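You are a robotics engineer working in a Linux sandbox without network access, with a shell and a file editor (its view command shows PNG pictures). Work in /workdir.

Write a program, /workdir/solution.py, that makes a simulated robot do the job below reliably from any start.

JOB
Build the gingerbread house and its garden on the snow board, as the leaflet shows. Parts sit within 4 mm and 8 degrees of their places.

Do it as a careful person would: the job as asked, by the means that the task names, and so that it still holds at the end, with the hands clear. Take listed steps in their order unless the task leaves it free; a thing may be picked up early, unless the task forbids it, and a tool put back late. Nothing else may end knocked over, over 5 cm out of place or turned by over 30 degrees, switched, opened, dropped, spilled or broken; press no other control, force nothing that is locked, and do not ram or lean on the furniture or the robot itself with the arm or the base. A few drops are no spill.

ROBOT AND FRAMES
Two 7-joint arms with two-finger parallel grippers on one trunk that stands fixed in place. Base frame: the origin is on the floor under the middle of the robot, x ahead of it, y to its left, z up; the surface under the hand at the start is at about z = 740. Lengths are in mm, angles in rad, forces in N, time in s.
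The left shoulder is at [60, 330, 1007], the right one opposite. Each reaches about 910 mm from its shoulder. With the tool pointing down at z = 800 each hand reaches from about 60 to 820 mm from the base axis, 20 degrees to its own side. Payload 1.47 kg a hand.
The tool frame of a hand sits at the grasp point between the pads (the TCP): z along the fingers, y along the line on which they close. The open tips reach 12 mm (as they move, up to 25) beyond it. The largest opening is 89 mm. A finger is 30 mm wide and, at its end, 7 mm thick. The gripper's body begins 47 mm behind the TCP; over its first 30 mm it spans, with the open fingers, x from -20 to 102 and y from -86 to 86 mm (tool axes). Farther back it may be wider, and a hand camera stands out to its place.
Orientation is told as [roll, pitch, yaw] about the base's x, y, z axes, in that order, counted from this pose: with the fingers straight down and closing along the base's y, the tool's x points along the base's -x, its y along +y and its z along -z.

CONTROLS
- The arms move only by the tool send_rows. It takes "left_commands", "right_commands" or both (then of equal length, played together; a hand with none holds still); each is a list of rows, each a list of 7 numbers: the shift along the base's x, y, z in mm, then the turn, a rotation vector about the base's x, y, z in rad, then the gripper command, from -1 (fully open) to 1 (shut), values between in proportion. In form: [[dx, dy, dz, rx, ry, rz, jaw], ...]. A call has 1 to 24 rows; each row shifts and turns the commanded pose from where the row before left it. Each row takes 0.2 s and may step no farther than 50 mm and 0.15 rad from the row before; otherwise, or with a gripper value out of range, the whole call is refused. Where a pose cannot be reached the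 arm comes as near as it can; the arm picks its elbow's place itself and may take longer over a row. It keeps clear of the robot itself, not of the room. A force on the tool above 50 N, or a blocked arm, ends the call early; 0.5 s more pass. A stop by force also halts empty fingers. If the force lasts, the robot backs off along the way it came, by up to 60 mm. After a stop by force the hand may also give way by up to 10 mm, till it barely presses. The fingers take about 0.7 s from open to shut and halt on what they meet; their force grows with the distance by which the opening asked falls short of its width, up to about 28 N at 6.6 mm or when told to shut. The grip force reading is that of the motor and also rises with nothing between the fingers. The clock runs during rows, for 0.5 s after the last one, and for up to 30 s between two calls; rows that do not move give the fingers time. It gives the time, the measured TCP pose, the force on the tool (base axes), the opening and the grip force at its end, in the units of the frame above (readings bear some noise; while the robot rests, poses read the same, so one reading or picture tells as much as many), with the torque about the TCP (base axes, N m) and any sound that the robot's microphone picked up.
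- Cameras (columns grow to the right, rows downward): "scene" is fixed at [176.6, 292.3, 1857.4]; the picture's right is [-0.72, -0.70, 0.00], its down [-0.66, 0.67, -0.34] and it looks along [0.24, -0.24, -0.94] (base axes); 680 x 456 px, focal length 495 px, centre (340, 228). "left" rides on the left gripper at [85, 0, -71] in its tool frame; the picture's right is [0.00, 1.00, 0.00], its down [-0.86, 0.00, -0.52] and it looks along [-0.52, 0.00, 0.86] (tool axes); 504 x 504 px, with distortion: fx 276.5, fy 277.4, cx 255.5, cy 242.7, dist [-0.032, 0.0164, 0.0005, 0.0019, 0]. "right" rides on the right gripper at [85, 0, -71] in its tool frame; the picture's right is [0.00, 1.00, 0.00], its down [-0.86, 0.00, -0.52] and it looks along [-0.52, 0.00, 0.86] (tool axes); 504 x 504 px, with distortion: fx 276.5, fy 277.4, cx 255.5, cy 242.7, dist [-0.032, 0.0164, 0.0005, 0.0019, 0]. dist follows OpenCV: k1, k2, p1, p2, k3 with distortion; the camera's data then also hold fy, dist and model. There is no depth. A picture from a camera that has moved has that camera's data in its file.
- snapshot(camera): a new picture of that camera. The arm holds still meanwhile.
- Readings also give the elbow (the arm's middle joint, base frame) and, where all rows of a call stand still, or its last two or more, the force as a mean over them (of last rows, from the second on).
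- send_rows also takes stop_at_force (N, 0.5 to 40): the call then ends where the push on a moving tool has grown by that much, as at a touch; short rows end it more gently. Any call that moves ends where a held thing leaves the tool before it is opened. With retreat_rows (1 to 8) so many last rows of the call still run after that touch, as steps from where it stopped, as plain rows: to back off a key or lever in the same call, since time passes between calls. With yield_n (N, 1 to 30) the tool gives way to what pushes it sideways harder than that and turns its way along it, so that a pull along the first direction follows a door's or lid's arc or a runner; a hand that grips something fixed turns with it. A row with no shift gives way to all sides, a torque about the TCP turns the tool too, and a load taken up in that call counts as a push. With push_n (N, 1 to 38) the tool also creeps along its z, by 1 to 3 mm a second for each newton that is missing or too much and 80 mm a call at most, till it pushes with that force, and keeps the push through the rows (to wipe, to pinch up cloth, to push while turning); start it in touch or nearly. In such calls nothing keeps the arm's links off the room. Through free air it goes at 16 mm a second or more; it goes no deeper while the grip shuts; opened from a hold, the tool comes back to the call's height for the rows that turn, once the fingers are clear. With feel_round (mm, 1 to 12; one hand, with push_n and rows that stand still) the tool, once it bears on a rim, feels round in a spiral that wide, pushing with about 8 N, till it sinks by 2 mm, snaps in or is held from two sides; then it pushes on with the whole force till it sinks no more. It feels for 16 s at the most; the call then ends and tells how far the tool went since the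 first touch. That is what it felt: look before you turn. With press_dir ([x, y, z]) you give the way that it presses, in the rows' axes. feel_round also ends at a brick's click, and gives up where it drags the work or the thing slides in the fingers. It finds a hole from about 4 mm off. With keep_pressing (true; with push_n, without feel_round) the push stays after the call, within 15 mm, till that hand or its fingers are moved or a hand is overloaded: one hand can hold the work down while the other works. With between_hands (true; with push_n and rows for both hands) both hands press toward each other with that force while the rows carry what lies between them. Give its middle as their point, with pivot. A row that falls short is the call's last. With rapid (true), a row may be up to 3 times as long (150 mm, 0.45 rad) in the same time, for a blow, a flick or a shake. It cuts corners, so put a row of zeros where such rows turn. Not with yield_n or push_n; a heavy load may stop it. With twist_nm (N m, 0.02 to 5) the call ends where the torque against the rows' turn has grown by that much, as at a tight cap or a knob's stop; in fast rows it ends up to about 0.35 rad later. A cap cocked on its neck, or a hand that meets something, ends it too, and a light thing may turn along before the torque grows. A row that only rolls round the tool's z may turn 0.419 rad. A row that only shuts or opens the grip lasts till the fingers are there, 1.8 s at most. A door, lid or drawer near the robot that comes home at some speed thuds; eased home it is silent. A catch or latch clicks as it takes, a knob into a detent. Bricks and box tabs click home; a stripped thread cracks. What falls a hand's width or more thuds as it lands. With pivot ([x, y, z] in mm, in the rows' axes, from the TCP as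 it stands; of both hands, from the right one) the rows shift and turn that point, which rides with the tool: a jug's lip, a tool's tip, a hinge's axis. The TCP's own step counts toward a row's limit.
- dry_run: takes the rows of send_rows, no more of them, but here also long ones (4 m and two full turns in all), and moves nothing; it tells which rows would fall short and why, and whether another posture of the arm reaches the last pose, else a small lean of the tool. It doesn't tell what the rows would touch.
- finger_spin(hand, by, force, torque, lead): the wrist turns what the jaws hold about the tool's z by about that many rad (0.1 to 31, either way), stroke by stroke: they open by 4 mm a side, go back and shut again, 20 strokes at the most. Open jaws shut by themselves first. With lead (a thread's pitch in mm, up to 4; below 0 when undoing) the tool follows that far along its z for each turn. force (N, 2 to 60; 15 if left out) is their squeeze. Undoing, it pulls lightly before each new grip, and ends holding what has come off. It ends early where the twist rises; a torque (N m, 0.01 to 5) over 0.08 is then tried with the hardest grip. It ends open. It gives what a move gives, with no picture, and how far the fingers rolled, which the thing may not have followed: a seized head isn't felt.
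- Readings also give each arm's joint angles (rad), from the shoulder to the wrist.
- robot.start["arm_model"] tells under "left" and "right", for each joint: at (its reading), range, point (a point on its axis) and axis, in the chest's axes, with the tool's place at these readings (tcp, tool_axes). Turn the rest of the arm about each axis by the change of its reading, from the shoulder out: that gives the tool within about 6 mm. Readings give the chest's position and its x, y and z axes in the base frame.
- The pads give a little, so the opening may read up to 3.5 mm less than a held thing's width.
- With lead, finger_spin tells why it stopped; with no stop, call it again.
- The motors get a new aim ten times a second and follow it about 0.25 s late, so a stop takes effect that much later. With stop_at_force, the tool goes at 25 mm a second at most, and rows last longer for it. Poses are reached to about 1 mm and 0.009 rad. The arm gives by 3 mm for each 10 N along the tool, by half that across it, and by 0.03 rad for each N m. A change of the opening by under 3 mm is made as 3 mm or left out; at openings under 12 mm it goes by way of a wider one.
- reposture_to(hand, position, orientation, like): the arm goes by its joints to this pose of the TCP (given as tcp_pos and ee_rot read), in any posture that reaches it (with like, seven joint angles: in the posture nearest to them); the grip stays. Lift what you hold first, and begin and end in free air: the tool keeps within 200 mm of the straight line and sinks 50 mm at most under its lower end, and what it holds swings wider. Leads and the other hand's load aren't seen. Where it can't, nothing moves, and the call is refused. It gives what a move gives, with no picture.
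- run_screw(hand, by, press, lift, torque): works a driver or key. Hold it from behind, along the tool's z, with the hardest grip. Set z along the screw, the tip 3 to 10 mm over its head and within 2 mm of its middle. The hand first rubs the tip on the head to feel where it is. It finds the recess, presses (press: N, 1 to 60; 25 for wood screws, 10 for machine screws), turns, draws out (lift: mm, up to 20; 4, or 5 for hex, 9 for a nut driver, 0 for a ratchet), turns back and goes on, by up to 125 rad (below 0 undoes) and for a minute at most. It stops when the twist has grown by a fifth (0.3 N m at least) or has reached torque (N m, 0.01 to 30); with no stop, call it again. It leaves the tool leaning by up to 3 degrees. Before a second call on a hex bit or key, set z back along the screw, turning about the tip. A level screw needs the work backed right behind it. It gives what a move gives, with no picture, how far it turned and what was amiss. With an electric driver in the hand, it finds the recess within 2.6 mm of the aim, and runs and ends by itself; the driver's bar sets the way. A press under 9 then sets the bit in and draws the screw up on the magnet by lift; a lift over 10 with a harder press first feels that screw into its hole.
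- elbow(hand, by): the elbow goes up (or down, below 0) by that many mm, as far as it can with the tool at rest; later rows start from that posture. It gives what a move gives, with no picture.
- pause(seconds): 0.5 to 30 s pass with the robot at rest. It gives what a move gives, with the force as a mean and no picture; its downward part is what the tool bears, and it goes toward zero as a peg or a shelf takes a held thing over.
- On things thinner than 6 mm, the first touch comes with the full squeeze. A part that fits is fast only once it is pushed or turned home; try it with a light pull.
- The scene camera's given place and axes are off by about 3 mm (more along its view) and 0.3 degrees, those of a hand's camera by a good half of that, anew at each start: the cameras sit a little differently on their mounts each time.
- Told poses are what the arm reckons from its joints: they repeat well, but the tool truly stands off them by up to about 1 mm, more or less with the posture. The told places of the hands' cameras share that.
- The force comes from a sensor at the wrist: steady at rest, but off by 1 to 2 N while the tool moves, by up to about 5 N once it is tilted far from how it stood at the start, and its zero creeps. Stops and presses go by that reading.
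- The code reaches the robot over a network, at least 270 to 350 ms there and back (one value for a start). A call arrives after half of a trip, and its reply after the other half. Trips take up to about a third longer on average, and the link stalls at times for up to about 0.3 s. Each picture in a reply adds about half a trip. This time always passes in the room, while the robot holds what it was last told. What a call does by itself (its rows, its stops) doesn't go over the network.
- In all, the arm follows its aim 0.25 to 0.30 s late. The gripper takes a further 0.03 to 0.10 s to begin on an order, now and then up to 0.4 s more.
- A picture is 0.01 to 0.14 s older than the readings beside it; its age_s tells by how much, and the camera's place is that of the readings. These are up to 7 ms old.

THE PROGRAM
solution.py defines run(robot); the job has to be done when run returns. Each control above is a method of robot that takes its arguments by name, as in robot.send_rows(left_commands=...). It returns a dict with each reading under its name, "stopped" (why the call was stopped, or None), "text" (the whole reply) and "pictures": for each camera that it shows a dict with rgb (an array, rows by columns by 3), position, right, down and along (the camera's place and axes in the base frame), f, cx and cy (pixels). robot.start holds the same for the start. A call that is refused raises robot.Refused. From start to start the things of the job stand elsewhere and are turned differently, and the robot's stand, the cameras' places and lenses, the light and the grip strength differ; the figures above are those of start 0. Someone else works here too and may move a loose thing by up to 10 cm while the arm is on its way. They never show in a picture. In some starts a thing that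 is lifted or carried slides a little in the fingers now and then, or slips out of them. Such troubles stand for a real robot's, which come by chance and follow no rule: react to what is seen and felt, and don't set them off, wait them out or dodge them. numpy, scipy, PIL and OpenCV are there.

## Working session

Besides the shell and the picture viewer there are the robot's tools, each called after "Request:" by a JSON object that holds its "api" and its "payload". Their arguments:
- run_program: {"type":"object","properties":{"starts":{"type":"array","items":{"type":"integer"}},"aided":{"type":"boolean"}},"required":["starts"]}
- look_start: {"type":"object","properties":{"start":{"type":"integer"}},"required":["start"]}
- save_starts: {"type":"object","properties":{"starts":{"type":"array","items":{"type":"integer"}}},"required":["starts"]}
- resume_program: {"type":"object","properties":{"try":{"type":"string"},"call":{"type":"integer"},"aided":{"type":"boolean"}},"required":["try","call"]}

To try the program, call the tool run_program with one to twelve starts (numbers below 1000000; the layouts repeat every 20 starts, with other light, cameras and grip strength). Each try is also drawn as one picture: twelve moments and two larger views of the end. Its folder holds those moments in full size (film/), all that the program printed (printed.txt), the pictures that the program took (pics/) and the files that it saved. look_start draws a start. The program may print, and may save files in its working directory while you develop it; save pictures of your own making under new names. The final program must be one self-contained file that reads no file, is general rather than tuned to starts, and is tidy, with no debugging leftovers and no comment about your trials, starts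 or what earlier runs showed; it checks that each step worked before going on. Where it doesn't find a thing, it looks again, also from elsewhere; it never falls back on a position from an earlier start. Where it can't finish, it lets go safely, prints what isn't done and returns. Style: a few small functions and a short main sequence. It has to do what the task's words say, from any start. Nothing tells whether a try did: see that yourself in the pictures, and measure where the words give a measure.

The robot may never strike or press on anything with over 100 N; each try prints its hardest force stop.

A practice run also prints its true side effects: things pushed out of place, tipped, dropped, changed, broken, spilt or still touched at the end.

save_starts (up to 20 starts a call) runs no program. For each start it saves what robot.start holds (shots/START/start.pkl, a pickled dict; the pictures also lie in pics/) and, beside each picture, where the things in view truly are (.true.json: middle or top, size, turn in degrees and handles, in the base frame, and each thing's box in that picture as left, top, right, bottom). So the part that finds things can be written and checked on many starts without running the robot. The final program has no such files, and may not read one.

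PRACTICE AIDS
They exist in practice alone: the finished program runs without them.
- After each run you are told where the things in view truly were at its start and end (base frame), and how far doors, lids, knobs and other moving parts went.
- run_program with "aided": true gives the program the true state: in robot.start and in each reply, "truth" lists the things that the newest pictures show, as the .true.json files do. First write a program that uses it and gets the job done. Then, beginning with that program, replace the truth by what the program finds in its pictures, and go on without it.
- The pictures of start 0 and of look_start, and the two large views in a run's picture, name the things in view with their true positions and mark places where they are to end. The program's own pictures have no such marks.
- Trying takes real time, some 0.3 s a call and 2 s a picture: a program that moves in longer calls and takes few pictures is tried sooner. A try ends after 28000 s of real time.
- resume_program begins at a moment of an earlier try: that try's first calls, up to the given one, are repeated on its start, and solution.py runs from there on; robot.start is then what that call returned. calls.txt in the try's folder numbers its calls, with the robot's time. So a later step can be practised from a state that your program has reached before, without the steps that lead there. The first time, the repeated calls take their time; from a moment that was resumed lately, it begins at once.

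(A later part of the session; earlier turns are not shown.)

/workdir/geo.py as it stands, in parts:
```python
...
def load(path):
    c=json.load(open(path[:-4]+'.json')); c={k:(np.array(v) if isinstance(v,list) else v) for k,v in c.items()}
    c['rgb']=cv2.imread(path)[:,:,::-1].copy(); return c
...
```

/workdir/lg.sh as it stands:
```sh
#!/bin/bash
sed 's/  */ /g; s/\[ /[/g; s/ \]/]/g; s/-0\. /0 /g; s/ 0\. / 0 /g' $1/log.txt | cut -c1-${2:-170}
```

View /workdir/tmp/a.png

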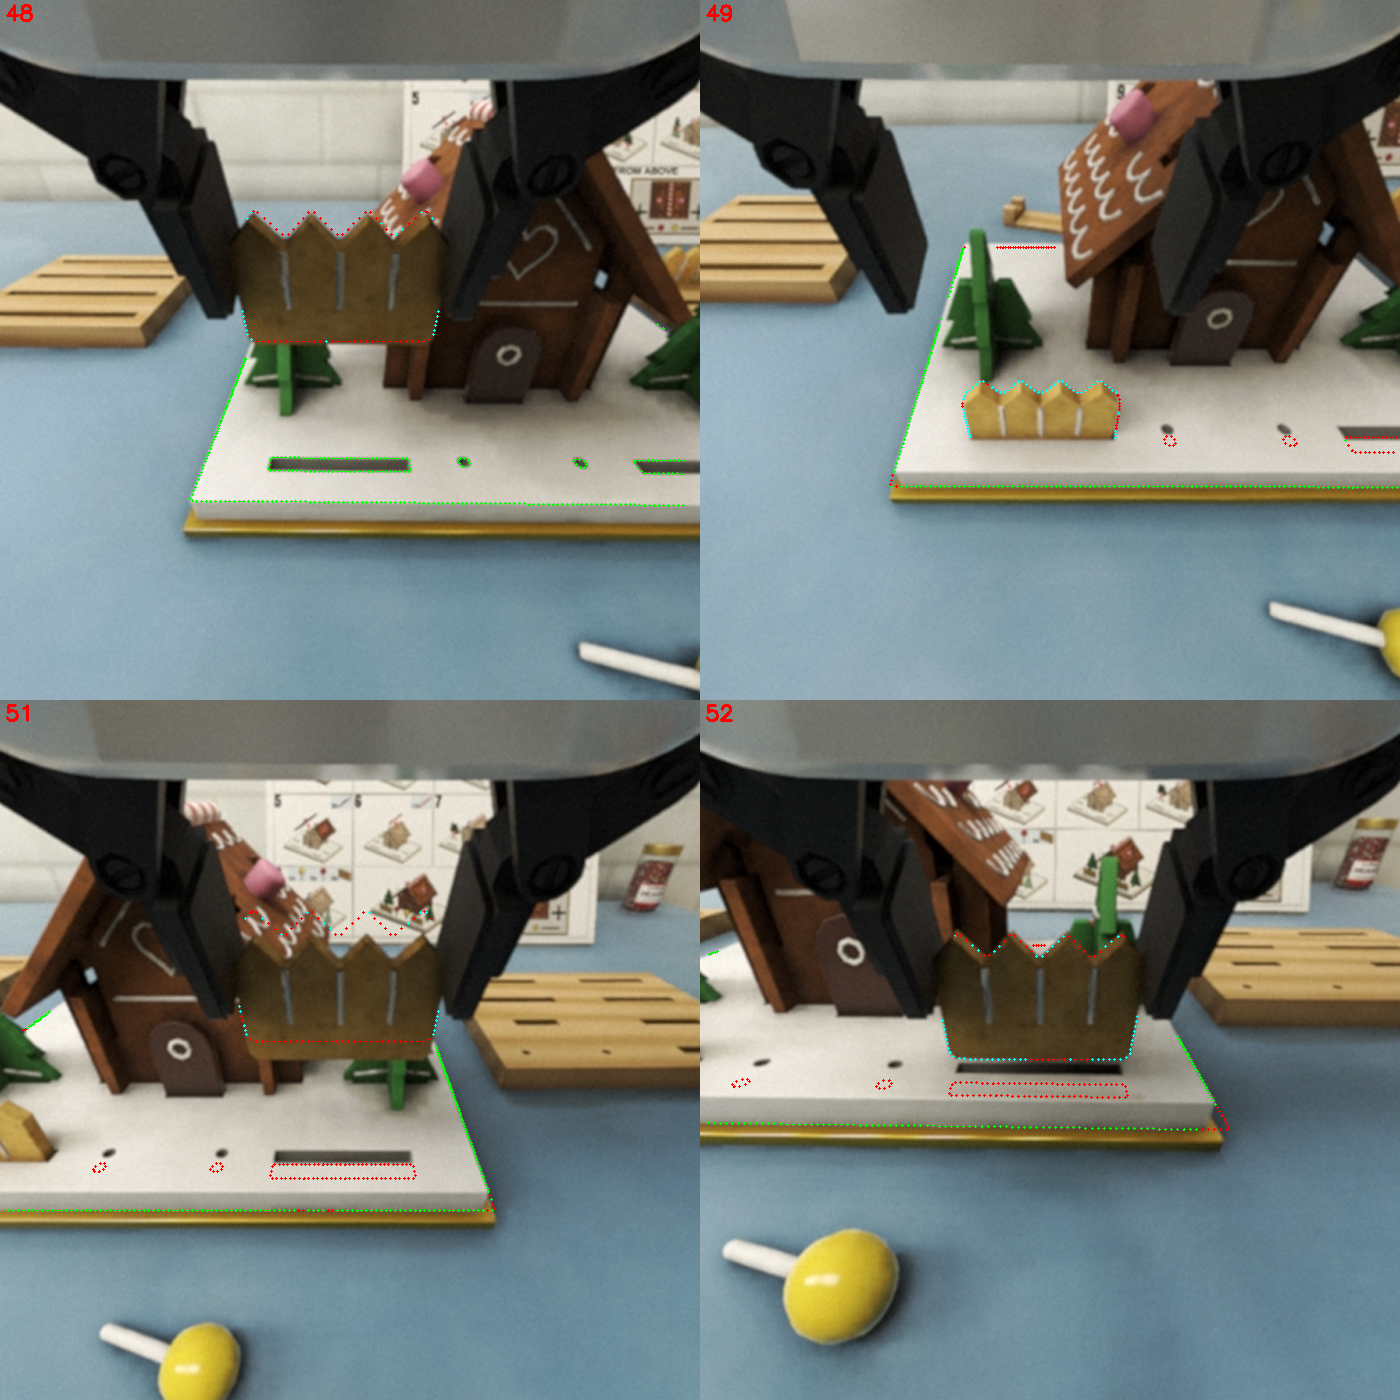

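```bash
cd /workdir && for s in 101 106; do echo "#### $s"; ./lg.sh runs/017_start$s 130 | grep -v "   find " | awk '/== lower tree/{c++} c==1' | grep -v "fit snow" | head -44; done
```

```text
#### 101
[539.4 c289 p36] == lower tree
[539.4 c289 p36] plan lower tree: right cost 0.22 grip [0. 0 58. 0 0. 180.] goal [-113. -22. -12. 0 0. 180.]
[547.7 c294 p37] fit garden rack d [1. 0 0.7 0 -0.1 -0.2] share 0.72 n 524 
[547.7 c294 p37] fit lower tree d [-0.2 -0.1 0 0.1 0 0.1] share 0.82 n 120 true: [0.1 -0.7 -0.8] yaw 0 tilt 0/0
[556.2 c299 p37] grip 0.8 width 6.0 force 24.8
[569.1 c305 p38] hand lower tree pinch 24.9 width 6.0 true: [1. 0.9 0.] yaw -0 tilt 9/9
[577.3 c308 p38] touch [-0.5 4.1 0.3 9.1 0.1 0.2] F [-0.9 -1. 1.2]
[580.2 c309 p38] slide True [-0.1 -0.2 0.7 9.1 0.1 0.2] F [-0.3 -0.4 1.7]
[581.4 c310 p38] push [0.2 -0.1 0.7 9.1 0.1 0.2] F [-0.2 -0.3 0.]
[584.5 c313 p39] hand lower tree pinch 24.9 width 6.0 true: [0.8 0.7 0.4] yaw -0 tilt 9/9
[590.6 c315 p39] touch [2.3 2.6 -0.6 8.9 0.1 -0.3] F [-0.5 -0.4 -0.3]
[593.8 c316 p39] slide False [2.6 -0.1 -0.2 9.5 0.4 -0.3] F [3.1 1. -2.]
[595.7 c317 p39] push [2.5 0.3 -2.7 9.6 0.2 -0.2] F [0.3 0.9 -1.4]
[598.8 c320 p40] hand lower tree pinch 24.6 width 5.6 true: [0.7 0.4 -0.5] yaw 0 tilt 10/10
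[603.9 c322 p40] touch [-2.7 3.4 1.7 9.2 -0.1 0.2] F [-0.7 0 -0.4]
[607.2 c323 p40] slide True [-1.9 -2.1 0 9.2 -0.1 0.2] F [-0.2 0 -0.2]
[608.5 c324 p40] push [-2.6 -1.2 0 9.2 -0.1 0.2] F [-0.5 -0.4 0.5]
[611.6 c327 p41] hand lower tree pinch 24.8 width 5.6 true: [0.8 0.4 0.3] yaw -0 tilt 9/9
[617.4 c329 p41] touch [-0.4 6.3 0.2 8.7 0.2 -0.2] F [-0.7 0.2 0.]
[620.7 c330 p41] slide False [0.5 0.9 0.2 9. 0.2 -0.3] F [0.9 -0.8 2.5]
[622.1 c331 p41] push [0.6 0.3 0.3 8.8 0.2 -0.2] F [-0.4 -0.5 1.4]
[625.2 c334 p42] hand lower tree pinch 25.0 width 5.6 true: [0.9 0.9 0.5] yaw 0 tilt 9/9
[630.6 c336 p42] touch [0.6 0.3 0 9.2 -0.1 0.2] F [-0.7 -0.1 0.4]
[633.9 c337 p42] slide False [1.3 -4.8 0.4 9.4 -0.1 0.2] F [0.6 -0.2 2.2]
[635.1 c338 p42] push [1.5 -5.2 0.5 9.3 -0.1 0.2] F [-0.4 -0.3 0.6]
[638.2 c341 p43] hand lower tree pinch 24.1 width 5.6 true: [1.3 0 0.4] yaw -0 tilt 9/9
[644.1 c343 p43] touch [5.3 3.4 0.6 9.3 -0.1 -0.2] F [-0.7 0.1 0.1]
[647.3 c344 p43] slide False [5.5 -2.4 0.2 9.2 0.3 -0.3] F [0.2 0.3 1.9]
[648.7 c345 p43] push [5.8 -2.9 0.1 8.9 0.2 -0.3] F [-0.2 -0.3 0.8]
[651.8 c348 p44] hand lower tree pinch 24.8 width 5.6 true: [0.7 0.2 0.5] yaw 0 tilt 9/9
[657.9 c350 p44] touch [-4.7 3.8 0.4 9.3 -0.1 0.2] F [-0.6 -0.4 0.]
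[661.1 c351 p44] slide False [-3.2 -1.8 0.4 9.5 -0.1 0.2] F [0.7 0 2.]
[662.6 c352 p44] push [-3.2 -2.3 0.4 9.3 -0.2 0.2] F [-0.1 -0.7 1.9]
[665.8 c355 p45] hand lower tree pinch 24.2 width 5.6 true: [1.3 0.5 0.7] yaw -0 tilt 9/9
[671.3 c357 p45] touch [3.4 1.5 0.3 9.1 0 -0.] F [-0.8 0 -0.2]
[673.8 c358 p45] slide True [3.2 -1.8 0.3 9.1 0 -0.] F [-0.7 -0.4 0.8]
[675.1 c359 p45] push [3.1 -0.6 0.5 9.1 0 -0.] F [-1. -0.3 1.]
[678.3 c362 p46] hand lower tree pinch 24.8 width 5.6 true: [1. 0.8 0.5] yaw -0 tilt 9/9
[684.1 c364 p46] touch [-2.7 7.5 0.5 9.1 0.1 -0.1] F [-0.4 -0.4 0.2]
[686.1 c365 p46] slide True [-2.1 5. 0.3 9.1 0.1 0.] F [-0.6 -0.5 0.8]
[687.6 c366 p46] push [-2.5 6.1 0.1 9.1 0.1 0.] F [-0.8 -0.6 0.8]
[690.8 c369 p47] hand lower tree pinch 24.4 width 5.6 true: [1.4 1. 0.6] yaw -0 tilt 9/9
[696.6 c371 p47] touch [7.4 3.1 0.4 9.1 0 -0.] F [-0.9 -0.3 0.5]
[700.0 c372 p47] slide True [7.8 -0.8 0.2 9.6 0.1 0.] F [-1. -1.2 3.6]
#### 106
[538.8 c294 p35] == lower tree
[538.8 c294 p35] plan lower tree: right cost 0.09 grip [0. 0 58. 0 0. 180.] goal [-113. -22. -12. 0 0. 180.]
[547.0 c299 p36] fit garden rack d [0.2 -0.4 0 0 -0.1 -0.2] share 0.72 n 528 
[547.0 c299 p36] fit lower tree d [-0.2 -0.1 0 0.1 0 0.] share 0.75 n 114 true: [-0.4 0.5 -0.1] yaw -0 tilt 0/0
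[555.7 c304 p36] grip 0.8 width 5.9 force 25.1
[564.0 c309 p37] hand lower tree pinch 24.5 width 5.6 true: [0.5 0.5 1.3] yaw -0 tilt 9/9
[572.4 c312 p37] touch [-0.3 3.6 -0.2 9.2 0.1 0.] F [0.7 -0.3 -0.4]
[575.6 c313 p37] slide True [-0.7 -0.6 0.2 9.2 0.1 0.] F [-0.8 0.1 1.1]
[576.8 c314 p37] push [-0.7 -0.7 0.4 9.1 0 -0.] F [-0.3 -0.2 0.1]
[579.9 c317 p38] hand lower tree pinch 25.0 width 5.6 true: [0. 0.5 0.6] yaw -0 tilt 9/9
[585.8 c319 p38] touch [2.2 4.1 -0.1 9.2 -0.1 0.1] F [0.4 0.1 0.1]
[589.3 c320 p38] slide True [2.2 -1.5 0.4 9.2 0.1 0.1] F [0.4 0.3 -0.1]
[590.5 c321 p38] push [2.3 -1.7 0.4 9.1 0.1 0.1] F [0.5 0.4 0.7]
[593.6 c324 p39] hand lower tree pinch 24.2 width 5.6 true: [-0.2 0 -0.3] yaw -0 tilt 9/9
[599.2 c326 p39] touch [-2. 3.6 0.3 9.1 0.1 0.1] F [0.5 0 0.1]
[601.6 c327 p39] slide True [-2.5 0.2 0.5 9.1 -0.1 0.1] F [0.1 0 0.2]
[603.1 c328 p39] push [-2.5 0.2 0.4 9.3 0.1 0.1] F [-0.3 0 1.]
[606.3 c331 p40] hand lower tree pinch 24.9 width 5.6 true: [0.3 0.5 0.5] yaw -0 tilt 9/9
[612.1 c333 p40] touch [0.5 7.6 0.7 9.2 -0.1 0.1] F [0.4 0 -0.3]
[615.3 c334 p40] slide True [0.4 2.3 0.2 9.2 0.1 -0.1] F [0.2 0.1 0.6]
[616.6 c335 p40] push [0.6 2.4 0.1 9.2 0.1 0.1] F [0.4 0.1 0.7]
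[619.8 c338 p41] hand lower tree pinch 24.7 width 5.6 true: [0.7 0.7 0.2] yaw -0 tilt 9/9
[625.2 c340 p41] touch [0. 0.8 0.1 9.1 0.1 0.1] F [0.3 0.3 0.4]
[628.5 c341 p41] slide False [-0.6 -4.5 0.5 9. 0 0.1] F [-1.8 0.1 3.1]
[629.7 c342 p41] push [-0.8 -5.7 0.6 8.7 0.1 0.1] F [-0.1 0.1 1.3]
[632.9 c345 p42] hand lower tree pinch 25.5 width 5.6 true: [0.5 0.7 0.2] yaw 1 tilt 9/9
[638.7 c347 p42] touch [5.3 4.5 0.4 9.3 0.1 -0.] F [0.3 0.2 0.]
[642.0 c348 p42] slide True [4.9 -0.7 0.7 9.3 -0.2 0.1] F [-0.1 0 0.7]
[643.5 c349 p42] push [5.2 -0.5 0.3 9.2 -0.2 0.2] F [0.4 -0.2 0.8]
[646.6 c352 p43] hand lower tree pinch 24.8 width 5.6 true: [0.2 0 0.3] yaw 0 tilt 9/9
[652.5 c354 p43] touch [-4.7 3.4 0.6 9.1 -0.1 0.2] F [0.1 0.1 0.5]
[655.1 c355 p43] slide True [-5.3 0 0.3 9.1 0.1 0.1] F [0.5 -0.2 0.8]
[656.7 c356 p43] push [-5. 0.2 0.2 9.3 0.1 0.1] F [0.1 0 0.9]
[659.9 c359 p44] hand lower tree pinch 24.9 width 5.6 true: [0. 0.3 0.4] yaw 1 tilt 9/9
[665.5 c361 p44] touch [2.4 0.5 0.5 9.2 0 0.1] F [0.1 -0.2 0.]
[668.8 c362 p44] slide False [2.2 -4.4 0.2 9. 0 0.1] F [-1.8 0.1 3.2]
[670.5 c363 p44] push [2. -5.1 0.3 8.8 0.1 0.1] F [-0.3 0 1.2]
[673.6 c366 p45] hand lower tree pinch 24.7 width 5.6 true: [0. -0.5 0.8] yaw 1 tilt 8/8
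[679.7 c368 p45] touch [-2.3 6.7 0.3 9.3 0.1 0.1] F [0. -0.3 0.6]
[683.0 c369 p45] slide False [-2.3 0.9 0.3 9.5 0.1 0.1] F [-1.5 0.8 2.1]
[684.5 c370 p45] push [-2.4 0.2 0.3 9.3 0.1 0.1] F [0. 0.3 0.6]
[687.7 c373 p46] hand lower tree pinch 24.9 width 5.6 true: [0.6 0 0.6] yaw 1 tilt 9/9
[693.6 c375 p46] touch [7.6 4.4 0.5 9.3 0 0.1] F [-0.3 -0.1 0.1]
[696.4 c376 p46] slide True [7.4 -0.1 0.2 9.3 0 0.1] F [0. 0.2 0.6]
```

```bash
cd /workdir && for s in 100 101 106 117; do echo "#### $s"; ./lg.sh runs/017_start$s 130 | grep -E "==|  hand |grip 0.8|STOP" | awk '/==/{n=0} /grip 0.8/{n=0; g=$1} /hand /{ if (n<1) print g, $0; n++} /STOP/{print substr($0,1,100)}' | sed 's/pinch//; s/width//; s/ c[0-9]* p/ p/'; done
```

```text
#### 100
[375.4 p21] STOP send_rows stopped in row 1 (left hand): the held thing left the tool; the comm
[437.2 p25] STOP send_rows stopped in row 1 (left hand): the held thing left the tool; the comm
#### 101
[393.1 p25] STOP send_rows stopped in row 1 (right hand): the held thing left the tool; the com
#### 106
#### 117
```

```bash
cd /workdir && for s in 100 101 106 117; do echo "#### $s"; ./lg.sh runs/017_start$s 130 | awk '/==/{if(l!="")print l; l=$5" "$6": "} /grip 0.8/{n=0} / hand /{ if (n<1) {sub(/.*true:/,""); l=l $0 " |"}; n++} / touch /{l=l "t"} / aside /{l=l "A"} /FAIL/{l=l " FAIL "} END{print l}' | cut -c1-130; done
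```

```text
#### 100
back gable:  [0.1 0.3 1.3] yaw -0 tilt 9/9 |tA
front gable:  [-1.2 0.5 2.2] yaw -0 tilt 9/9 |tA
right wall:  [-0.8 -0.5 -0.3] yaw -1 tilt 0/0 |tA
left wall:  [0.1 -0.4 0.5] yaw -0 tilt 0/0 |tA
door :  [-0.7 0.6 -0.7] yaw -0 tilt 9/9 |ttA
roof panel:  [2.4 -0.3 -1.5] yaw -0 tilt 45/45 |tA
roof panel:  [-0.3 -0.4 -0.9] yaw 0 tilt 45/45 |tA
candy stick:  - |tA
lower tree:  [0.8 0.5 0.] yaw -0 tilt 9/9 |tA
lower tree:  [0.5 0.4 -0.7] yaw 0 tilt 9/9 |tA
upper tree:  [0.2 0.1 0.7] yaw 1 tilt 0/0 |tA
upper tree:  [0.1 -0.2 0.9] yaw -0 tilt 1/0 |tA
fence :  [0.2 1.6 0.1] yaw -0 tilt 9/9 |tA
fence :  [0 1.7 -6.3] yaw 0 tilt 6/9 |ttttttttttt FAIL tA FAIL 
fence :  [0. 2.8 -8.2] yaw -0 tilt 13/9 |tAtttttttttt FAIL tA FAIL 
red lollipop:  [-0.4 -0.1 -2.1] yaw 79 tilt 1/0 |tAtAtAtAtAtAtAtA
yellow lollipop:  [-1.4 0.5 -0.3] yaw 79 tilt 1/0 |tA
#### 101
back gable:  [2.3 0.2 1.] yaw 0 tilt 9/9 |tttA
front gable:  [0.3 0.5 1.1] yaw 0 tilt 9/9 |tA
right wall:  [0.7 -0.5 -1.1] yaw 0 tilt 1/0 |tAtAtA
left wall:  [0.4 -0.5 0.8] yaw 0 tilt 1/0 |tA
door :  [0. -0.4 -0.] yaw -0 tilt 9/9 |ttA
roof panel:  [-1.2 -0.5 0.9] yaw -0 tilt 45/45 |tA
roof panel:  [0.2 -0.5 0.4] yaw 0 tilt 45/45 |tA
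candy stick:  - |tA
lower tree:  [1. 0.9 0.] yaw -0 tilt 9/9 |ttttttttttt FAIL tA FAIL 
lower tree:  [2.5 0.6 0.8] yaw -0 tilt 9/9 |ttttttttttt FAIL tttA FAIL 
lower tree:  [0.4 -0.4 -0.7] yaw -0 tilt 9/9 |tttA
upper tree:  [1.9 0.5 0.5] yaw 0 tilt 0/0 |tA
upper tree:  [2.8 -0.2 1.] yaw 1 tilt 1/1 |tA
fence :  [-0.4 0.2 1.] yaw 0 tilt 9/9 |tAtttA
fence :  [0.3 -0.6 -0.] yaw 0 tilt 9/9 |tA
red lollipop:  [-1.4 0.3 1.] yaw 79 tilt 1/0 |tAtA
yellow lollipop:  [-1.5 -0.2 -2.6] yaw 78 tilt 4/0 |tAtA
#### 106
back gable:  [0.5 -0.1 -2.9] yaw 0 tilt 9/9 |tA
front gable:  [0.1 -0.7 2.8] yaw -1 tilt 9/9 |tA
right wall:  [-0.5 -0.3 1.3] yaw -0 tilt 1/1 |tA
left wall:  [-0.2 -0.6 1.9] yaw -0 tilt 1/1 |tA
door : [296.1 c158 p19] dry run: right hand would fall short: row 11, 12 (row 11: the arm is stretched; short by 28.0 mm and 0.14 
door :  FAIL 
roof panel:  [0.8 0 0.2] yaw 1 tilt 45/45 |tA
roof panel:  [-0.5 -0.2 0.] yaw 0 tilt 45/45 |tA
candy stick:  - |tA
lower tree:  [0.5 0.5 1.3] yaw -0 tilt 9/9 |ttttttttttt FAIL tttA FAIL 
lower tree:  [1.9 0.2 -6.] yaw 0 tilt 9/9 |ttttttttttt FAIL tA FAIL 
lower tree:  [0.6 0.3 -7.4] yaw -0 tilt 9/9 |tA
upper tree:  [1.7 0 0.2] yaw 0 tilt 0/0 |tA
upper tree:  [2.6 0.6 -8.] yaw 1 tilt 0/0 |tA
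fence :  [-0.3 -0.3 1.4] yaw -0 tilt 9/9 |tAtttA
fence : [1243.5 c669 p83] dry run: right hand would fall short: row 5, 6 (row 5: the arm is stretched; short by 40.0 mm and 0.052 
#### 117
back gable:  [2.9 -0.2 -0.1] yaw 0 tilt 9/9 |tA
front gable:  [-1. -0.2 1.] yaw 1 tilt 9/9 |tA
right wall:  [2.4 -0.5 0.3] yaw 0 tilt 0/0 |tA
left wall:  [1. -0.4 1.2] yaw 0 tilt 0/0 |tA
door : [273.8 c141 p17] dry run: right hand would fall short: row 4, 5 (row 4: the arm is stretched; short by 54.0 mm and 0.052 ra
```

```bash
cd /workdir && cat st5.py | head -30; for d in runs/015_*; do ./lg.sh $d 200 | grep -E "hand |tight " | head -2; break; done
```

```text
import re,sys,glob
for d in sorted(glob.glob(f'runs/{sys.argv[1]}*')):
    blocks=re.split(r'\n(?=\[[^\]]*\] == )',open(d+'/log.txt').read())
    for b in blocks[1:]:
        L=b.split('\n'); name=L[0].split('== ')[1]
        h=[l for l in L if ' hand '+name in l and 'true: [' in l]; f=[l for l in L if ' fit '+name in l and 'true: [' in l]
        v=lambda l:[float(x) for x in l.split('true: [')[1].split(']')[0].split()]
        z=[v(l) for l in h]
        if z and min(a[2] for a in z)<-2.5: print(d[-3:],name,'pick',f'{v(f[0])[2]:.0f}' if f else '-','|',' '.join(f'{a[0]:.0f},{a[2]:.0f}' for a in z[:24]),'tilt',h[0].split('tilt')[1])
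[61.3 c28 p4] hand back gable d [0.04 0.1 0 0.03 -0.01 -0.69] sq -0.012 share 0.92 n 185 pinch 24.5 true: [-0.5 0.8 0.3] yaw -0 tilt 0/0
[65.0 c31 p5] hand back gable d [0.02 0.37 0 0.17 0 -0.7] sq -0.003 share 0.85 n 193 pinch 24.6 true: [0. 0.1 0.3] yaw 0 tilt 0/0
```

```bash
cd /workdir && for s in 101 106; do echo "#### $s"; ./lg.sh runs/017_start$s 130 | grep -v "   find " | awk '/==/{on=0} /== fence/{c++; if(c==1) on=1} /== door/{if (FILENAME=="") on=0} on' | grep -v "tight\|plan\|rack" | cut -d']' -f2- | head -44; done
```

```text
#### 101
 == fence
 fit fence d [0.1 0.1 -0.1 -0.1 0 0.] share 0.54 n 70 true: [1. -0.5 0.5] yaw -0 tilt 0/0
 grip 0.8 width 64.0 force 10.1
 fit snow board d [2. -0.3 -0.1 0 -0.3 -0.3] share 1.00 n 324 
 hand fence pinch 10.5 width 64.0 true: [-0.4 0.2 1.] yaw 0 tilt 9/9
 wide fence d [-0.4 -0.7 0.2 -0.9 0.5 -1.1] share 0.91
 touch [-0.2 4. -0.1 9. -0.2 0.] F [-1.7 -0.3 -0.8]
 slide False [0.8 -0.6 -1.4 9.5 0.2 -0.1] F [1.4 -0.5 0.6]
 push [0.1 -1.5 -3.5 9.3 0.3 -0.1] F [-0.6 0.5 0.1]
 upright [-0.4 -2.4 -3.6 -0.3 0.2 -0.] F [-1.2 -0.2 -1.2]
 aside (0, 0) at [0.4 2. 3.9 0.2 -0.2 -0.] F [-1. 0.2 -1.1]
 fit snow board d [-0.2 -0.4 0.1 -0.1 0 -0.] share 0.92 n 250 
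 hand fence pinch 9.8 width 64.0 true: [-0.3 0.2 0.7] yaw 0 tilt 6/0
 wide fence d [-0.1 -3.1 -0.5 -4.5 0.2 -0.1] share 0.89
 touch [2. 3.3 -1.6 8.9 0 0.3] F [-1.9 -0.6 0.]
 slide True [2.5 -1.8 -0.2 9.2 0.1 0.2] F [-1.3 0.5 -1.]
 push [2.2 -0.5 -1.2 9.3 0.2 0.2] F [-1.4 0.1 -0.4]
 fit snow board d [0. 0 0.2 0 0 0.2] share 0.80 n 212 
 hand fence pinch 10.0 width 64.0 true: [0.5 1.3 -0.] yaw -0 tilt 17/10
 wide fence d [-0.2 -2.1 0 -7.5 0.6 0.3] share 0.94
 touch [-2.1 4.2 -0.2 9.2 0.1 -0.] F [-1.4 -0.6 -1.1]
 slide True [-2. 1.8 -0.7 9.2 0.1 -0.] F [-1.4 -1.1 -0.4]
 push [-2. 1.5 -1.6 9.2 0.1 -0.] F [-1.2 -0.1 -1.]
 fit snow board d [0.2 -0.1 -0.1 0 0 -0.1] share 0.99 n 252 
 hand fence pinch 10.3 width 64.0 true: [0. 0.4 1.3] yaw -0 tilt 10/9
 wide fence d [-0.3 0.7 1.4 -1. 0.4 -0.9] share 0.97
 touch [-0.1 6.1 -0.5 9.4 0.2 0.] F [-1.2 -0.7 -0.6]
 slide False [1. 0.8 -2.5 9.5 0.1 0.1] F [1.4 -1.3 -1.1]
 push [0.3 0.6 -4.9 9.5 0.1 0.3] F [-0.4 -0.2 -0.4]
 upright [0.6 0.8 -4.7 -0.3 0 0.3] F [-1.2 -0.2 -1.2]
 aside (0, 1.5) at [-0.7 -0.6 -0.6 0.3 0 0.3] F [-0.4 -0.2 -1.1]
 fit snow board d [-0.2 0.3 -0.1 0 0 0.1] share 0.99 n 313 
 fit fence d [-0.8 -0.2 0.3 0 0. 0.3] share 0.94 n 70 true: [-0.9 -0.1 0.2] yaw -0 tilt 0/0
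#### 106
 == fence
 fit fence d [0.1 0.1 0.1 0 0.1 0.] share 0.90 n 67 true: [-0.6 0 1.] yaw 0 tilt 0/0
 grip 0.8 width 63.9 force 9.9
 fit snow board d [0.2 0.1 0.1 0 0 -0.1] share 1.00 n 330 
 hand fence pinch 9.6 width 63.9 true: [-0.3 -0.3 1.4] yaw -0 tilt 9/9
 wide fence d [0.2 0.5 0.5 -0.1 -0.3 -0.1] share 0.88
 touch [0 3.4 -1. 8.9 0.1 -0.4] F [-0.3 0.3 -0.6]
 slide False [-0.5 -1.2 -0.3 9. 0 -0.3] F [-1.6 0.9 -0.2]
 push [-1. -1.7 -3.1 8.9 0.1 -0.3] F [-0.1 0.5 0.1]
 upright [-0.7 -2.5 -2.7 0 -0.1 -0.3] F [2. 0.5 -0.5]
 aside (0, 0) at [0.6 1.7 5.7 -0.3 0 -0.2] F [0.3 0.5 -0.4]
 fit snow board d [-0.1 -0.3 0.4 0.1 0 0.] share 0.96 n 249 
 hand fence pinch 9.5 width 63.9 true: [-0.5 0.5 0.4] yaw -0 tilt 6/0
 wide fence d [0.2 -2.5 -0.3 -5.3 -0.3 0.6] share 0.88
 touch [2.2 3.5 -0.6 9.2 0.1 -0.1] F [0.2 -0.2 -0.7]
 slide False [1.9 -1.2 -0.1 9.3 0.1 0.] F [-2.3 1.1 -0.3]
 push [0.8 -2.7 -2.7 9.1 0.2 -0.1] F [-0.1 0.4 0.4]
 fit snow board d [0.1 0 -0.3 0.1 0.1 0.1] share 0.86 n 235 
 hand fence pinch 10.6 width 63.9 true: [-0.8 -0.6 0.8] yaw -0 tilt 18/9
 wide fence d [-0.3 -3.7 -0.7 -7.5 0.7 0.4] share 0.90
 touch [-2.4 4.3 -0.9 9.1 0 0.1] F [0.7 0.1 -0.4]
 slide False [-2.3 -1. 0 9.2 -0.2 0.3] F [-1.4 1.4 2.1]
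 push [-1.6 -2.4 -2.3 8.9 -0.2 0.1] F [0.5 1.8 0.1]
 fit snow board d [0.2 0.3 0.3 0 -0.1 -0.1] share 0.88 n 255 
 hand fence pinch 9.9 width 63.9 true: [-0.8 0.7 1.3] yaw 0 tilt 20/9
 wide fence d [0. -3.6 1.1 -9.8 -0.2 -0.5] share 0.92
 touch [0.3 5.8 -0.3 9.1 -0.1 0.] F [0.1 -0.2 0.8]
 slide False [0.4 0 -0.5 9.1 -0.1 0.] F [0. -0.2 -0.1]
 push [-0.3 0.3 -4. 8.9 -0.1 -0.] F [0.8 0.2 0.7]
 upright [0. -0.3 -3.7 0.1 0.2 0.] F [1. -0.4 0.2]
 aside (0, 1.5) at [0.1 0.3 -0.1 -0.2 -0.1 0.] F [1. -0.4 0.5]
 fit snow board d [-0.2 -0.2 0.1 0 0 0.1] share 0.99 n 314 
 fit fence d [-0.1 0.2 0.3 0.7 -0.1 -0.1] share 0.97 n 70 true: [-0.5 -1.2 0.3] yaw 1 tilt 0/0
```

```bash
cd /workdir && ./lg.sh runs/017_start101 130 | grep -v "   find " | awk '/==/{on=0} /== door|== right wall|lollipop$/{on=1} on' | grep -v "rack" | cut -d']' -f2- | head -90
```

```text
 == right wall
 plan right wall: left cost 0.39 grip [0. 0 63. 0 0. 180.] goal [43. 23. 0 0. 0 90.]
 fit right wall d [0.2 0 0 0.1 0 -0.2] share 0.56 n 197 true: [1. -1.7 1.] yaw -1 tilt 0/0
 grip 0.8 width 6.9 force 11.4
 fit snow board d [-2.7 0.2 -0.1 -0.1 0.1 0.] share 1.00 n 597 
 hand right wall pinch 11.2 width 6.9 true: [0.7 -0.5 -1.1] yaw 0 tilt 1/0
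 fit snow board d [0.3 -0.5 0.1 -0.1 0 0.1] share 1.00 n 523 
 hand right wall pinch 10.9 width 6.9 true: [0.6 -0.7 -1.6] yaw 0 tilt 1/0
 touch [0.2 0.5 72. -0.1 0.4 0.3] F [-0.3 -0.5 -0.6]
 aside (0, 0) at [1.3 -1.2 43. -0.3 0 0.3] F [-0.3 -1. -0.8]
 fit snow board d [-0.2 0.2 -0.3 0 0 -0.1] share 1.00 n 521 
 hand right wall pinch 11.1 width 6.9 true: [0.1 -0.4 -1.3] yaw -1 tilt 1/0
 touch [2.7 -0.8 74.5 0.3 0.1 -0.2] F [-0.1 -1.4 0.2]
 aside (2.5, 0) at [2.1 -1.7 33. -0.5 0.2 -0.] F [-0.2 -1.6 0.3]
 fit snow board d [0 0.2 0.3 0 -0.1 0.1] share 1.00 n 525 
 hand right wall pinch 11.0 width 6.9 true: [1.2 -0.6 -2.5] yaw -0 tilt 0/0
 touch [-2.6 0.1 71.3 0.1 -0.1 -0.1] F [-0.2 -0.5 -0.4]
 aside (-2.5, 0) at [-2. -2.3 2.7 -0.6 0.1 0.3] F [-0.6 -0.5 0.4]
 fit snow board d [-0.1 0 -0.3 0 0.1 -0.1] share 1.00 n 469 
 fit right wall d [0.4 1.4 0.5 0.2 1.9 0.1] share 0.73 n 108 true: [-1.5 -1.9 2.] yaw -0 tilt 0/0
 == door
 plan door: right cost 1.45 grip [0. -23. 46.6 0 40. -90.] goal [0. -35. -12. 0 0. 0.]
 fit door d [-0.1 -0.5 0 0 0 0.1] share 0.65 n 77 true: [1. -0.8 0.2] yaw -0 tilt 0/0
 grip 0.8 width 31.6 force 11.0
 fit snow board d [1.5 -0.2 1.4 0 0 0.] share 0.95 n 510 
 hand door pinch 10.7 width 31.6 true: [0. -0.4 -0.] yaw -0 tilt 9/9
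 tight door d [0. -0.2 0 -0.2 0 -0.] sq -0.000 share 0.87 n 53
 wide door d [0.1 -0.3 -5.3 -0.6 0 -0.] share 0.84
 touch [-0.3 3.9 -0.3 8.8 0.1 0.3] F [-1.8 1.6 0.9]
 slide True [0.5 1. -0.3 8.9 0.1 0.3] F [-1.5 2. 1.5]
 push [0.1 1.2 -0.6 8.8 0.1 0.3] F [-2.1 2.1 1.6]
 fit snow board d [0.1 -0.3 0 0. 0 0.] share 0.94 n 448 
 hand door pinch 11.3 width 31.6 true: [-0.2 -0.6 -0.1] yaw -0 tilt 9/9
 tight door d [0 0.1 0 0. 0 0.1] sq 0.001 share 0.82 n 51
 wide door d [0. 0.1 0.7 0.1 -0.2 0.4] share 0.88
 touch [3.1 3.6 -0.3 9.2 -0.1 -0.2] F [-1.8 2. 0.3]
 slide True [2.8 0.7 -0.1 9.2 -0.1 -0.1] F [-2.3 2. 0.4]
 push [2. 2. -6.2 9.2 0 -0.] F [-3. 3.5 2.6]
 upright [2.2 1.3 -7.7 -0.5 -0.1 0.2] F [-2. 4.1 -0.6]
 aside (2.5, 0) at [2.3 1.6 0.6 -0.3 -0.3 -0.] F [-0.6 2.4 -0.4]
 fit snow board d [0.3 0.2 -0.1 0 0 -0.1] share 1.00 n 496 
 fit door d [-0.2 -0.9 -0.2 -0.7 -0.6 0.7] share 0.57 n 93 true: [2.2 -1.1 -0.1] yaw -0 tilt 0/0
 == red lollipop
 plan red lollipop: right cost 0.87 grip [-18.9 0 8.2 0 -39. 0.] goal [-27. -80. 32. 0 0. 15.]
 fit red lollipop d [-0.1 3. -0.9 4.5 0 -1.] share 0.86 n 123 true: [-0.3 4. 0.4] yaw 83 tilt 78/78
 grip 0.8 width 22.0 force 2.4
 grip 1.5 width 21.6 force 4.1
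 fit snow board d [-0.2 -1.3 -0.1 0 0.1 -0.1] share 0.97 n 151 
 hand red lollipop pinch 4.7 width 21.6 true: [-1.4 0.3 1.] yaw 79 tilt 1/0
 tight red lollipop d [0 0 0.1 0 -0.1 0.] sq 0.002 share 0.54 n 104
 wide red lollipop d [0.6 0 0.2 0.2 -3.1 0.1] share 0.52
 fit snow board d [-0.2 0.7 -0.1 0 -0.1 -0.2] share 0.84 n 160 
 hand red lollipop pinch 5.3 width 21.6 true: [-1.7 -0.1 0.6] yaw 79 tilt 1/0
 tight red lollipop d [0. 0 0.2 -0.1 -0.1 -0.1] sq 0.002 share 0.57 n 106
 wide red lollipop d [0.6 0 0.2 -0.3 -0.3 -0.1] share 0.56
 touch [-0.9 0.5 11.8 0.1 -0.3 0.1] F [-2.7 2.2 2.1]
 aside (0, 0) at [-1. 0.4 11.8 0.1 -0.3 0.1] F [-3.1 2.6 2.2]
 fit snow board d [0.1 -0.1 0.1 0 0 0.] share 0.84 n 160 
 hand red lollipop pinch 4.8 width 21.6 true: [-1.4 -0.9 0.8] yaw 79 tilt 1/0
 tight red lollipop d [0. 0 0.4 -0.1 -0.2 -0.1] sq -0.001 share 0.45 n 100
 wide red lollipop d [1.3 0.1 0.5 -1.5 0.5 0.2] share 0.57
 touch [2.4 0 11.2 -0.3 0 0.1] F [-2.5 2.6 1.2]
 aside (2.5, 0) at [2.2 0.5 -0.1 0.1 -0.4 0.1] F [-2.8 2.4 1.8]
 fit snow board d [0.1 -0.6 -0.1 0 0. 0.2] share 0.96 n 142 
 fit red lollipop d [-0.7 0.7 1. 0.5 0.1 0.] share 0.68 n 68 true: [1.1 1. 0.1] yaw 79 tilt 0/0
 == yellow lollipop
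 plan yellow lollipop: right cost 0.22 grip [-17.9 0 3.8 0 78. 180.] goal [377.7 -93.1 -8.6 0.8 78.2 129.8]
 fit yellow lollipop d [-0.6 0.8 -2.7 8.1 0.1 -1.7] share 0.67 n 88 true: [-1. 2.5 -2.5] yaw 78 tilt 78/78
 grip 0.8 width 21.6 force 3.4
 grip 1.5 width 21.6 force 5.2
 plan yellow lollipop: right cost 1.13 grip [-18.9 0 8.2 0 -39. 0.] goal [27. -80. 32. 0 0. 60.]
 fit yellow lollipop d [0. 0.3 1. 0.8 0 -0.2] share 0.74 n 120 true: [-0.6 0.7 1.7] yaw 86 tilt 78/78
 grip 0.8 width 21.6 force 3.9
 fit snow board d [0.4 1.3 0.1 0 -0.1 -0.] share 0.97 n 142 
 hand yellow lollipop pinch 4.0 width 21.6 true: [-1.5 -0.2 -2.6] yaw 78 tilt 4/0
 tight yellow lollipop d [0 0 0 0 0. 0.] sq 0.007 share 0.29 n 105
 wide yellow lollipop d [2.5 0 -3.2 0.3 0.8 0.2] share 0.68
 fit snow board d [-0.2 0 0.2 0 0. 0.2] share 0.96 n 120 
 hand yellow lollipop pinch 3.9 width 21.6 true: [-2.9 -0.4 0.5] yaw 78 tilt 4/0
 tight yellow lollipop d [0. 0 0 -0.2 0 -0.2] sq 0.001 share 0.58 n 112
 wide yellow lollipop d [0.1 -0.1 0.5 -0.8 0.5 -0.5] share 0.64
 touch [0.8 -0.2 11.8 -0.1 0.1 0.1] F [-2.9 1.8 0.1]
 aside (0, 0) at [0.8 0 12.2 -0.1 0.1 0.3] F [-2.8 1.7 -0.3]
 fit snow board d [-0.2 -0.2 0 0 0 0.] share 0.95 n 118 
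 hand yellow lollipop pinch 3.3 width 21.6 true: [-3.4 -0.2 0.2] yaw 78 tilt 5/0
 tight yellow lollipop d [0. -0.1 0 -0.4 0 -0.3] sq 0.003 share 0.59 n 106
 wide yellow lollipop d [0.5 -0.2 0.4 -0.5 -0.1 -0.9] share 0.64
 touch [1.8 0.8 10. 0 0 -0.1] F [-3. 1.5 0.1]
 aside (2.5, 0) at [2. 0.7 -0.4 -0.1 -0.1 -0.1] F [-2.5 1.4 0.1]
 fit snow board d [0.7 0.3 -0.2 0 0 -0.2] share 0.99 n 158 
```

```bash
cd /workdir && for s in 101 111; do echo "### $s"; ./lg.sh runs/015_start$s 260 | grep -B7 -A9 "left the tool" | grep -v "row 1 (" | awk '/STOP/{f=1} {print}' | cut -c1-230 | head -0; ./lg.sh runs/015_start$s 200 | grep -n "left the tool\|thud\|TEXT" | cut -c1-200; done; ls runs/017_start100; tail -c 1500 runs/017_start100/printed.txt | tr -s ' \n' | tail -5
```

```text
### 101
552:[1229.6 c820 p156] STOP send_rows stopped in row 1 (right hand): the held thing left the tool; the commanded pose is now the measured one
556:[1239.4 c827 p156] STOP send_rows stopped in row 11 (right hand): the held thing left the tool; the commanded pose is now the measured one
557:[1239.4 c827 p156] TEXT ['heard: thud']
558:[1239.4 c827 p156] FAIL insert stopped in row 11 (right hand): the held thing left the tool; the commanded pose is now the measured one 0.0 15.3
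559:[1243.3 c830 p156] FAIL stopped in row 11 (right hand): the held thing left the tool; the commanded pose is now the measured one [('snow board', [426.0, -66.0, 750.0], -84.0, 0), ('gable wall', [4
586:[1385.9 c908 p166] STOP send_rows stopped in row 1 (right hand): the held thing left the tool; the commanded pose is now the measured one
### 111
420:[983.5 c634 p122] TEXT ['heard: thud']
449:[1059.5 c685 p130] TEXT ['heard: thud']
810:[1800.9 c1189 p226] STOP send_rows stopped in row 6 (right hand): the held thing left the tool; the commanded pose is now the measured one
811:[1800.9 c1189 p226] TEXT ['heard: thud, thud']
812:[1800.9 c1189 p226] FAIL insert stopped in row 6 (right hand): the held thing left the tool; the commanded pose is now the measured one 0.1 19.7
813:[1804.7 c1192 p226] FAIL stopped in row 6 (right hand): the held thing left the tool; the commanded pose is now the measured one [('snow board', [377.0, 68.0, 750.0], 179.0, 0), ('gable wall', [63
calls.txt
end.pkl
film
film.png
log.txt
pics
printed.txt
records.pkl
solution.py
 
 
 
 
 
```

```bash
cd /workdir && grep -c "" runs/01[57]*/log.txt | head -0; grep -h "TEXT" runs/01[3-7]*/log.txt | sed 's/.*TEXT//' | cut -c1-120 | sed 's/[0-9.]\+/N/g' | sort | uniq -c | sort -rn | head; grep -H "STOP" runs/01[57]*/log.txt | grep -v "row 1 (.*held thing" | sed 's/  */ /g' | cut -c1-190 | head -30; python3 -c "
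import pickle;print(pickle.load(open('/workdir/runs/017_start100/end.pkl','rb'))[:3])"
```

```text
      9  ['heard: thud']
      3  ['the right tool went since the first touch: [-N, N, -N]']
      3  ['the left tool went since the first touch: [-N, N, -N]']
      3  ['the left tool went since the first touch: [-N, -N, -N]']
      2  ['the right tool went since the first touch: [N, N, -N]']
      2  ['right hand out of reach, approached as far as the arm can: row N (row N: the arm would meet the other arm; short by N
      2  ['right hand out of reach, approached as far as the arm can: row N (row N: the arm is stretched; short by N mm and N
      2  ['left hand out of reach, approached as far as the arm can: row N (row N: the arm would meet the other arm; short by N
      1  ['the right tool went since the first touch: [-N, -N, -N]']
      1  ['the left tool went since the first touch: [N, N, -N]']
runs/015_start100/log.txt:[ 256.5 c185 p40] STOP send_rows stopped in row 4 (left hand): the held thing left the tool; the commanded pose is now the measured one
runs/015_start101/log.txt:[1239.4 c827 p156] STOP send_rows stopped in row 11 (right hand): the held thing left the tool; the commanded pose is now the measured one
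runs/015_start109/log.txt:[ 693.6 c454 p78] STOP send_rows stopped in row 24 (right hand): the held thing left the tool; the commanded pose is now the measured one
runs/015_start111/log.txt:[1800.9 c1189 p226] STOP send_rows stopped in row 6 (right hand): the held thing left the tool; the commanded pose is now the measured one
[{'name': 'snow board', 'centre': [415.0, 99.0, 750.0], 'size': [306.0, 210.0, 20.0], 'yaw': -92.0, 'tilt': 0, 'foot_top_z': [740.0, 760.0]}, {'name': 'gable wall', 'centre': [484.0, 98.0, 815.0], 'size': [120.0, 7.0, 135.0], 'yaw': 88.0, 'tilt': 0, 'foot_top_z': [748.0, 883.0]}, {'name': 'gable wall', 'centre': [395.0, 100.0, 815.0], 'size': [120.0, 7.0, 135.0], 'yaw': 88.0, 'tilt': 0, 'foot_top_z': [748.0, 883.0]}]
```

```bash
cd /workdir && ./lg.sh runs/015_start101 200 | sed -n '548,575p' | cut -c1-170; grep "c830 p156" runs/015_start101/log.txt | grep -o "('roof[^)]*)"; echo; ./lg.sh runs/015_start111 200 | sed -n '804,830p' | cut -c1-170;  grep "c1192 p226" runs/015_start111/log.txt | grep -o "('[a-z]* lolli[^)]*)"; ./lg.sh runs/015_start111 200 | sed -n '412,422p' | cut -c1-170
```

```text
[1208.9 c809 p155] FAIL it does not stay in place [('snow board', [426.0, -66.0, 750.0], -84.0, 0), ('gable wall', [495.0, -58.0, 816.0], -84.0, 0), ('gable wall', [407.0
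[1208.9 c809 p155] == roof panel
[1208.9 c809 p155] plan roof panel: right cost 0.44 grip [0. 4.5 33.8 0 0. 180.] goal [33.59 23. 88.91 45. 0 90.]
[1221.0 c815 p156] fit roof panel d [0.73 1.02 -0.85 -0.02 0 0.08] share 0.93 n 303 true: [0.2 0.2 -0.5] yaw 0 tilt 0/0
[1229.6 c820 p156] STOP send_rows stopped in row 1 (right hand): the held thing left the tool; the commanded pose is now the measured one
[1229.6 c820 p156] grip 0.8 width 17.6 force 1.7
[1232.0 c822 p156] grip 1.5 width 17.2 force 2.4
[1234.5 c824 p156] grip 2.2 width 17.2 force 4.3
[1239.4 c827 p156] STOP send_rows stopped in row 11 (right hand): the held thing left the tool; the commanded pose is now the measured one
[1239.4 c827 p156] TEXT ['heard: thud']
[1239.4 c827 p156] FAIL insert stopped in row 11 (right hand): the held thing left the tool; the commanded pose is now the measured one 0.0 15.3
[1243.3 c830 p156] FAIL stopped in row 11 (right hand): the held thing left the tool; the commanded pose is now the measured one [('snow board', [426.0, -66.0, 750.0], -8
[1243.3 c830 p156] == roof panel
[1243.3 c830 p156] plan roof panel: right cost 0.24 grip [0. 4.5 33.8 0 0. 180.] goal [33.59 23. 88.91 45. 0 90.]
[1246.4 c834 p157] fit roof panel d [1.3 -0.64 -0.15 -0.06 -0.01 -0.67] share 0.09 n 298 true: [-59.9 -1.5 -261.4] yaw 10 tilt 0/6
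[1246.4 c834 p157] find roof panel [386.82 -345.89 1005.8 0.96 -5.51 96.07] score 0.34 share 0.22
[1263.0 c844 p159] find right wall [334.6 -411.11 766.41 0.89 0.32 -84.4] score 0.78 share 0.58
[1263.0 c844 p159] find right wall [477.57 137.53 766.31 0.78 0.31 -122.07] score 0.59 share 0.19
[1263.0 c844 p159] find roof panel [339.05 -279.95 1005.59 0.97 -5.49 7.07] score 0.37 share 0.17
[1263.0 c844 p159] find roof panel [343.15 197.9 1006.2 0.97 -5.51 -0.32] score 0.26 share 0.29
[1285.2 c856 p161] find roof panel [672.38 -470.43 1005.92 0.98 -5.5 117.14] score 0.38 share 0.27
[1285.2 c856 p161] find roof panel [426.53 293.37 1005.98 0.97 -5.5 110.04] score 0.25 share 0.08
[1306.0 c868 p163] find roof panel [298.88 -240.36 1005.91 0.97 -5.5 -175.08] score 0.36 share 0.23
[1306.0 c868 p163] find roof panel [345.65 160.55 1005.89 0.97 -5.5 2.37] score 0.26 share 0.24
[1306.0 c868 p163] FAIL the roof panel is not to be seen [('snow board', [426.0, -66.0, 750.0], -84.0, 0), ('gable wall', [495.0, -58.0, 816.0], -84.0, 0), ('gable wall',
[1306.0 c868 p163] == roof panel
[1306.0 c868 p163] plan roof panel: right cost 0.50 grip [0. 4.5 33.8 0 0. 0.] goal [-33.59 23. 88.91 45. 0 -90.]
[1323.8 c875 p164] fit roof panel d [-1.2 -2.55 -0.56 -0.07 0.04 -0.07] share 0.88 n 304 true: [-1.3 -0.5 -0.4] yaw -0 tilt 0/0
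('roof panel', [371.0, 254.0, 751.0], 174.0, 0)
('roof panel', [374.0, -452.0, 751.0], 106.0, 0)

[1766.5 c1171 p223] find back gable [339.28 -23.6 764.31 -0.09 0.36 179.14] score 0.64 share 0.42
[1766.5 c1171 p223] find back gable [342.93 -24.79 764.29 -0.02 0.38 104.61] score 0.49 share 0.19
[1787.4 c1182 p225] find snow board [778.07 -160.61 758.53 0.24 0.09 86.88] score 0.16 share 0.42
[1787.4 c1182 p225] find snow board [416.67 142.96 758.49 0.23 0.09 44.06] score 0.19 share 0.09
[1787.4 c1182 p225] find back gable [426.09 -77. 764.23 -0.05 0.37 116.12] score 0.56 share 0.16
[1787.4 c1182 p225] find back gable [405.2 158.22 764.33 -0.08 0.41 167.69] score 0.46 share 0.23
[1800.9 c1189 p226] STOP send_rows stopped in row 6 (right hand): the held thing left the tool; the commanded pose is now the measured one
[1800.9 c1189 p226] TEXT ['heard: thud, thud']
[1800.9 c1189 p226] FAIL insert stopped in row 6 (right hand): the held thing left the tool; the commanded pose is now the measured one 0.1 19.7
[1804.7 c1192 p226] FAIL stopped in row 6 (right hand): the held thing left the tool; the commanded pose is now the measured one [('snow board', [377.0, 68.0, 750.0], 179
[1804.7 c1192 p226] == yellow lollipop
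[1804.7 c1192 p226] plan yellow lollipop: right cost 0.19 grip [-18.87 0 8.21 0 -39. 0.] goal [27. -80. 32. 0 0. -15.]
[1810.5 c1196 p227] fit yellow lollipop d [-0.36 -1.11 -0.17 0.04 0 -0.06] share 0.10 n 100 true: [2.8 -46.8 -428.] yaw -74 tilt 78/30
[1810.5 c1196 p227] find yellow lollipop [351.28 -379.33 1134.35 0.13 30. 50.67] score 0.44 share 0.17
[1826.0 c1206 p229] find snow board [375.54 62.31 758.49 0.23 0.1 178.56] score 0.31 share 0.74
[1826.0 c1206 p229] find snow board [372.46 64.67 760.28 0.08 0.24 178.98] score 0.34 share 0.92
[1826.0 c1206 p229] find back gable [333. -22.76 764.21 -0.02 0.38 0.74] score 0.60 share 0.45
[1826.0 c1206 p229] find back gable [340.03 -16.77 764.27 -0.09 0.38 -75.93] score 0.49 share 0.20
[1826.0 c1206 p229] find yellow lollipop [587.88 -211.75 1134.46 0.13 30. -99.23] score 0.48 share 0.12
[1826.0 c1206 p229] find yellow lollipop [619.38 176.34 1134.35 0.13 30. 94.11] score 0.49 share 0.17
[1849.3 c1218 p231] find snow board [804.14 -587.17 758.69 0.24 0.09 -132.7] score 0.17 share 0.12
[1849.3 c1218 p231] find snow board [417.34 139.7 758.51 0.23 0.09 42.05] score 0.18 share 0.10
[1849.3 c1218 p231] find back gable [428.51 -78.2 764.22 -0.04 0.38 -68.09] score 0.53 share 0.20
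[1849.3 c1218 p231] find back gable [404.97 158.14 764.29 -0.07 0.39 167.91] score 0.46 share 0.24
[1849.3 c1218 p231] find yellow lollipop [697.91 -372.5 1134.44 0.13 30. -63.96] score 0.50 share 0.00
[1849.3 c1218 p231] find yellow lollipop [404.89 279.66 1134.44 0.13 30. 169.86] score 0.58 share 0.20
[1871.8 c1230 p233] find snow board [375.92 62.42 758.41 0.2 -0.11 178.61] score 0.35 share 0.92
('red lollipop', [396.0, 192.0, 748.0], -94.0, 78)
('yellow lollipop', [300.0, -99.0, 1148.0], 70.0, 30)
[961.8 c622 p120] grip 1.5 width 17.1 force 5.9
[973.0 c627 p121] fit snow board d [0.44 -4.22 0.85 -0.06 -0.05 0.1] share 0.91 n 429 
[973.0 c627 p121] hand roof panel d [0.01 0.16 -0.03 0.37 0 0.19] sq -0.033 share 0.48 n 213 pinch 3.8 true: [0.8 -0.7 -0.1] yaw -0 tilt 46/45
[973.0 c627 p121] wide roof panel d [3.95 0.28 -0.58 0.8 -0.52 -0.19] share 0.92
[976.9 c630 p122] fit snow board d [0.27 0.29 0.35 0.01 0.08 0.07] share 1.00 n 281 
[976.9 c630 p122] hand roof panel d [-0.03 0.23 -0.03 0.5 0 0.1] sq -0.019 share 0.92 n 183 pinch 3.1 true: [-3.7 -0.6 0.4] yaw 0 tilt 45/45
[976.9 c630 p122] wide roof panel d [-0.05 0.25 0.34 0.65 0.04 0.05] share 0.96
[982.2 c633 p122] aside (0, 0) at [0.55 -0.01 -5.95 -0.06 0.01 -0.03] F [-0.8, -1.1, -1.7]
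[983.5 c634 p122] TEXT ['heard: thud']
[986.1 c637 p123] fit snow board d [-0.28 0.23 0.07 -0.03 -0.04 -0.02] share 1.00 n 282 
[986.1 c637 p123] fit roof panel d [-0.01 -1.4 -1.26 2.84 -1.25 0.85] share 0.45 n 273 true: [-3. -45.4 -77.1] yaw 0 tilt 0/45
```

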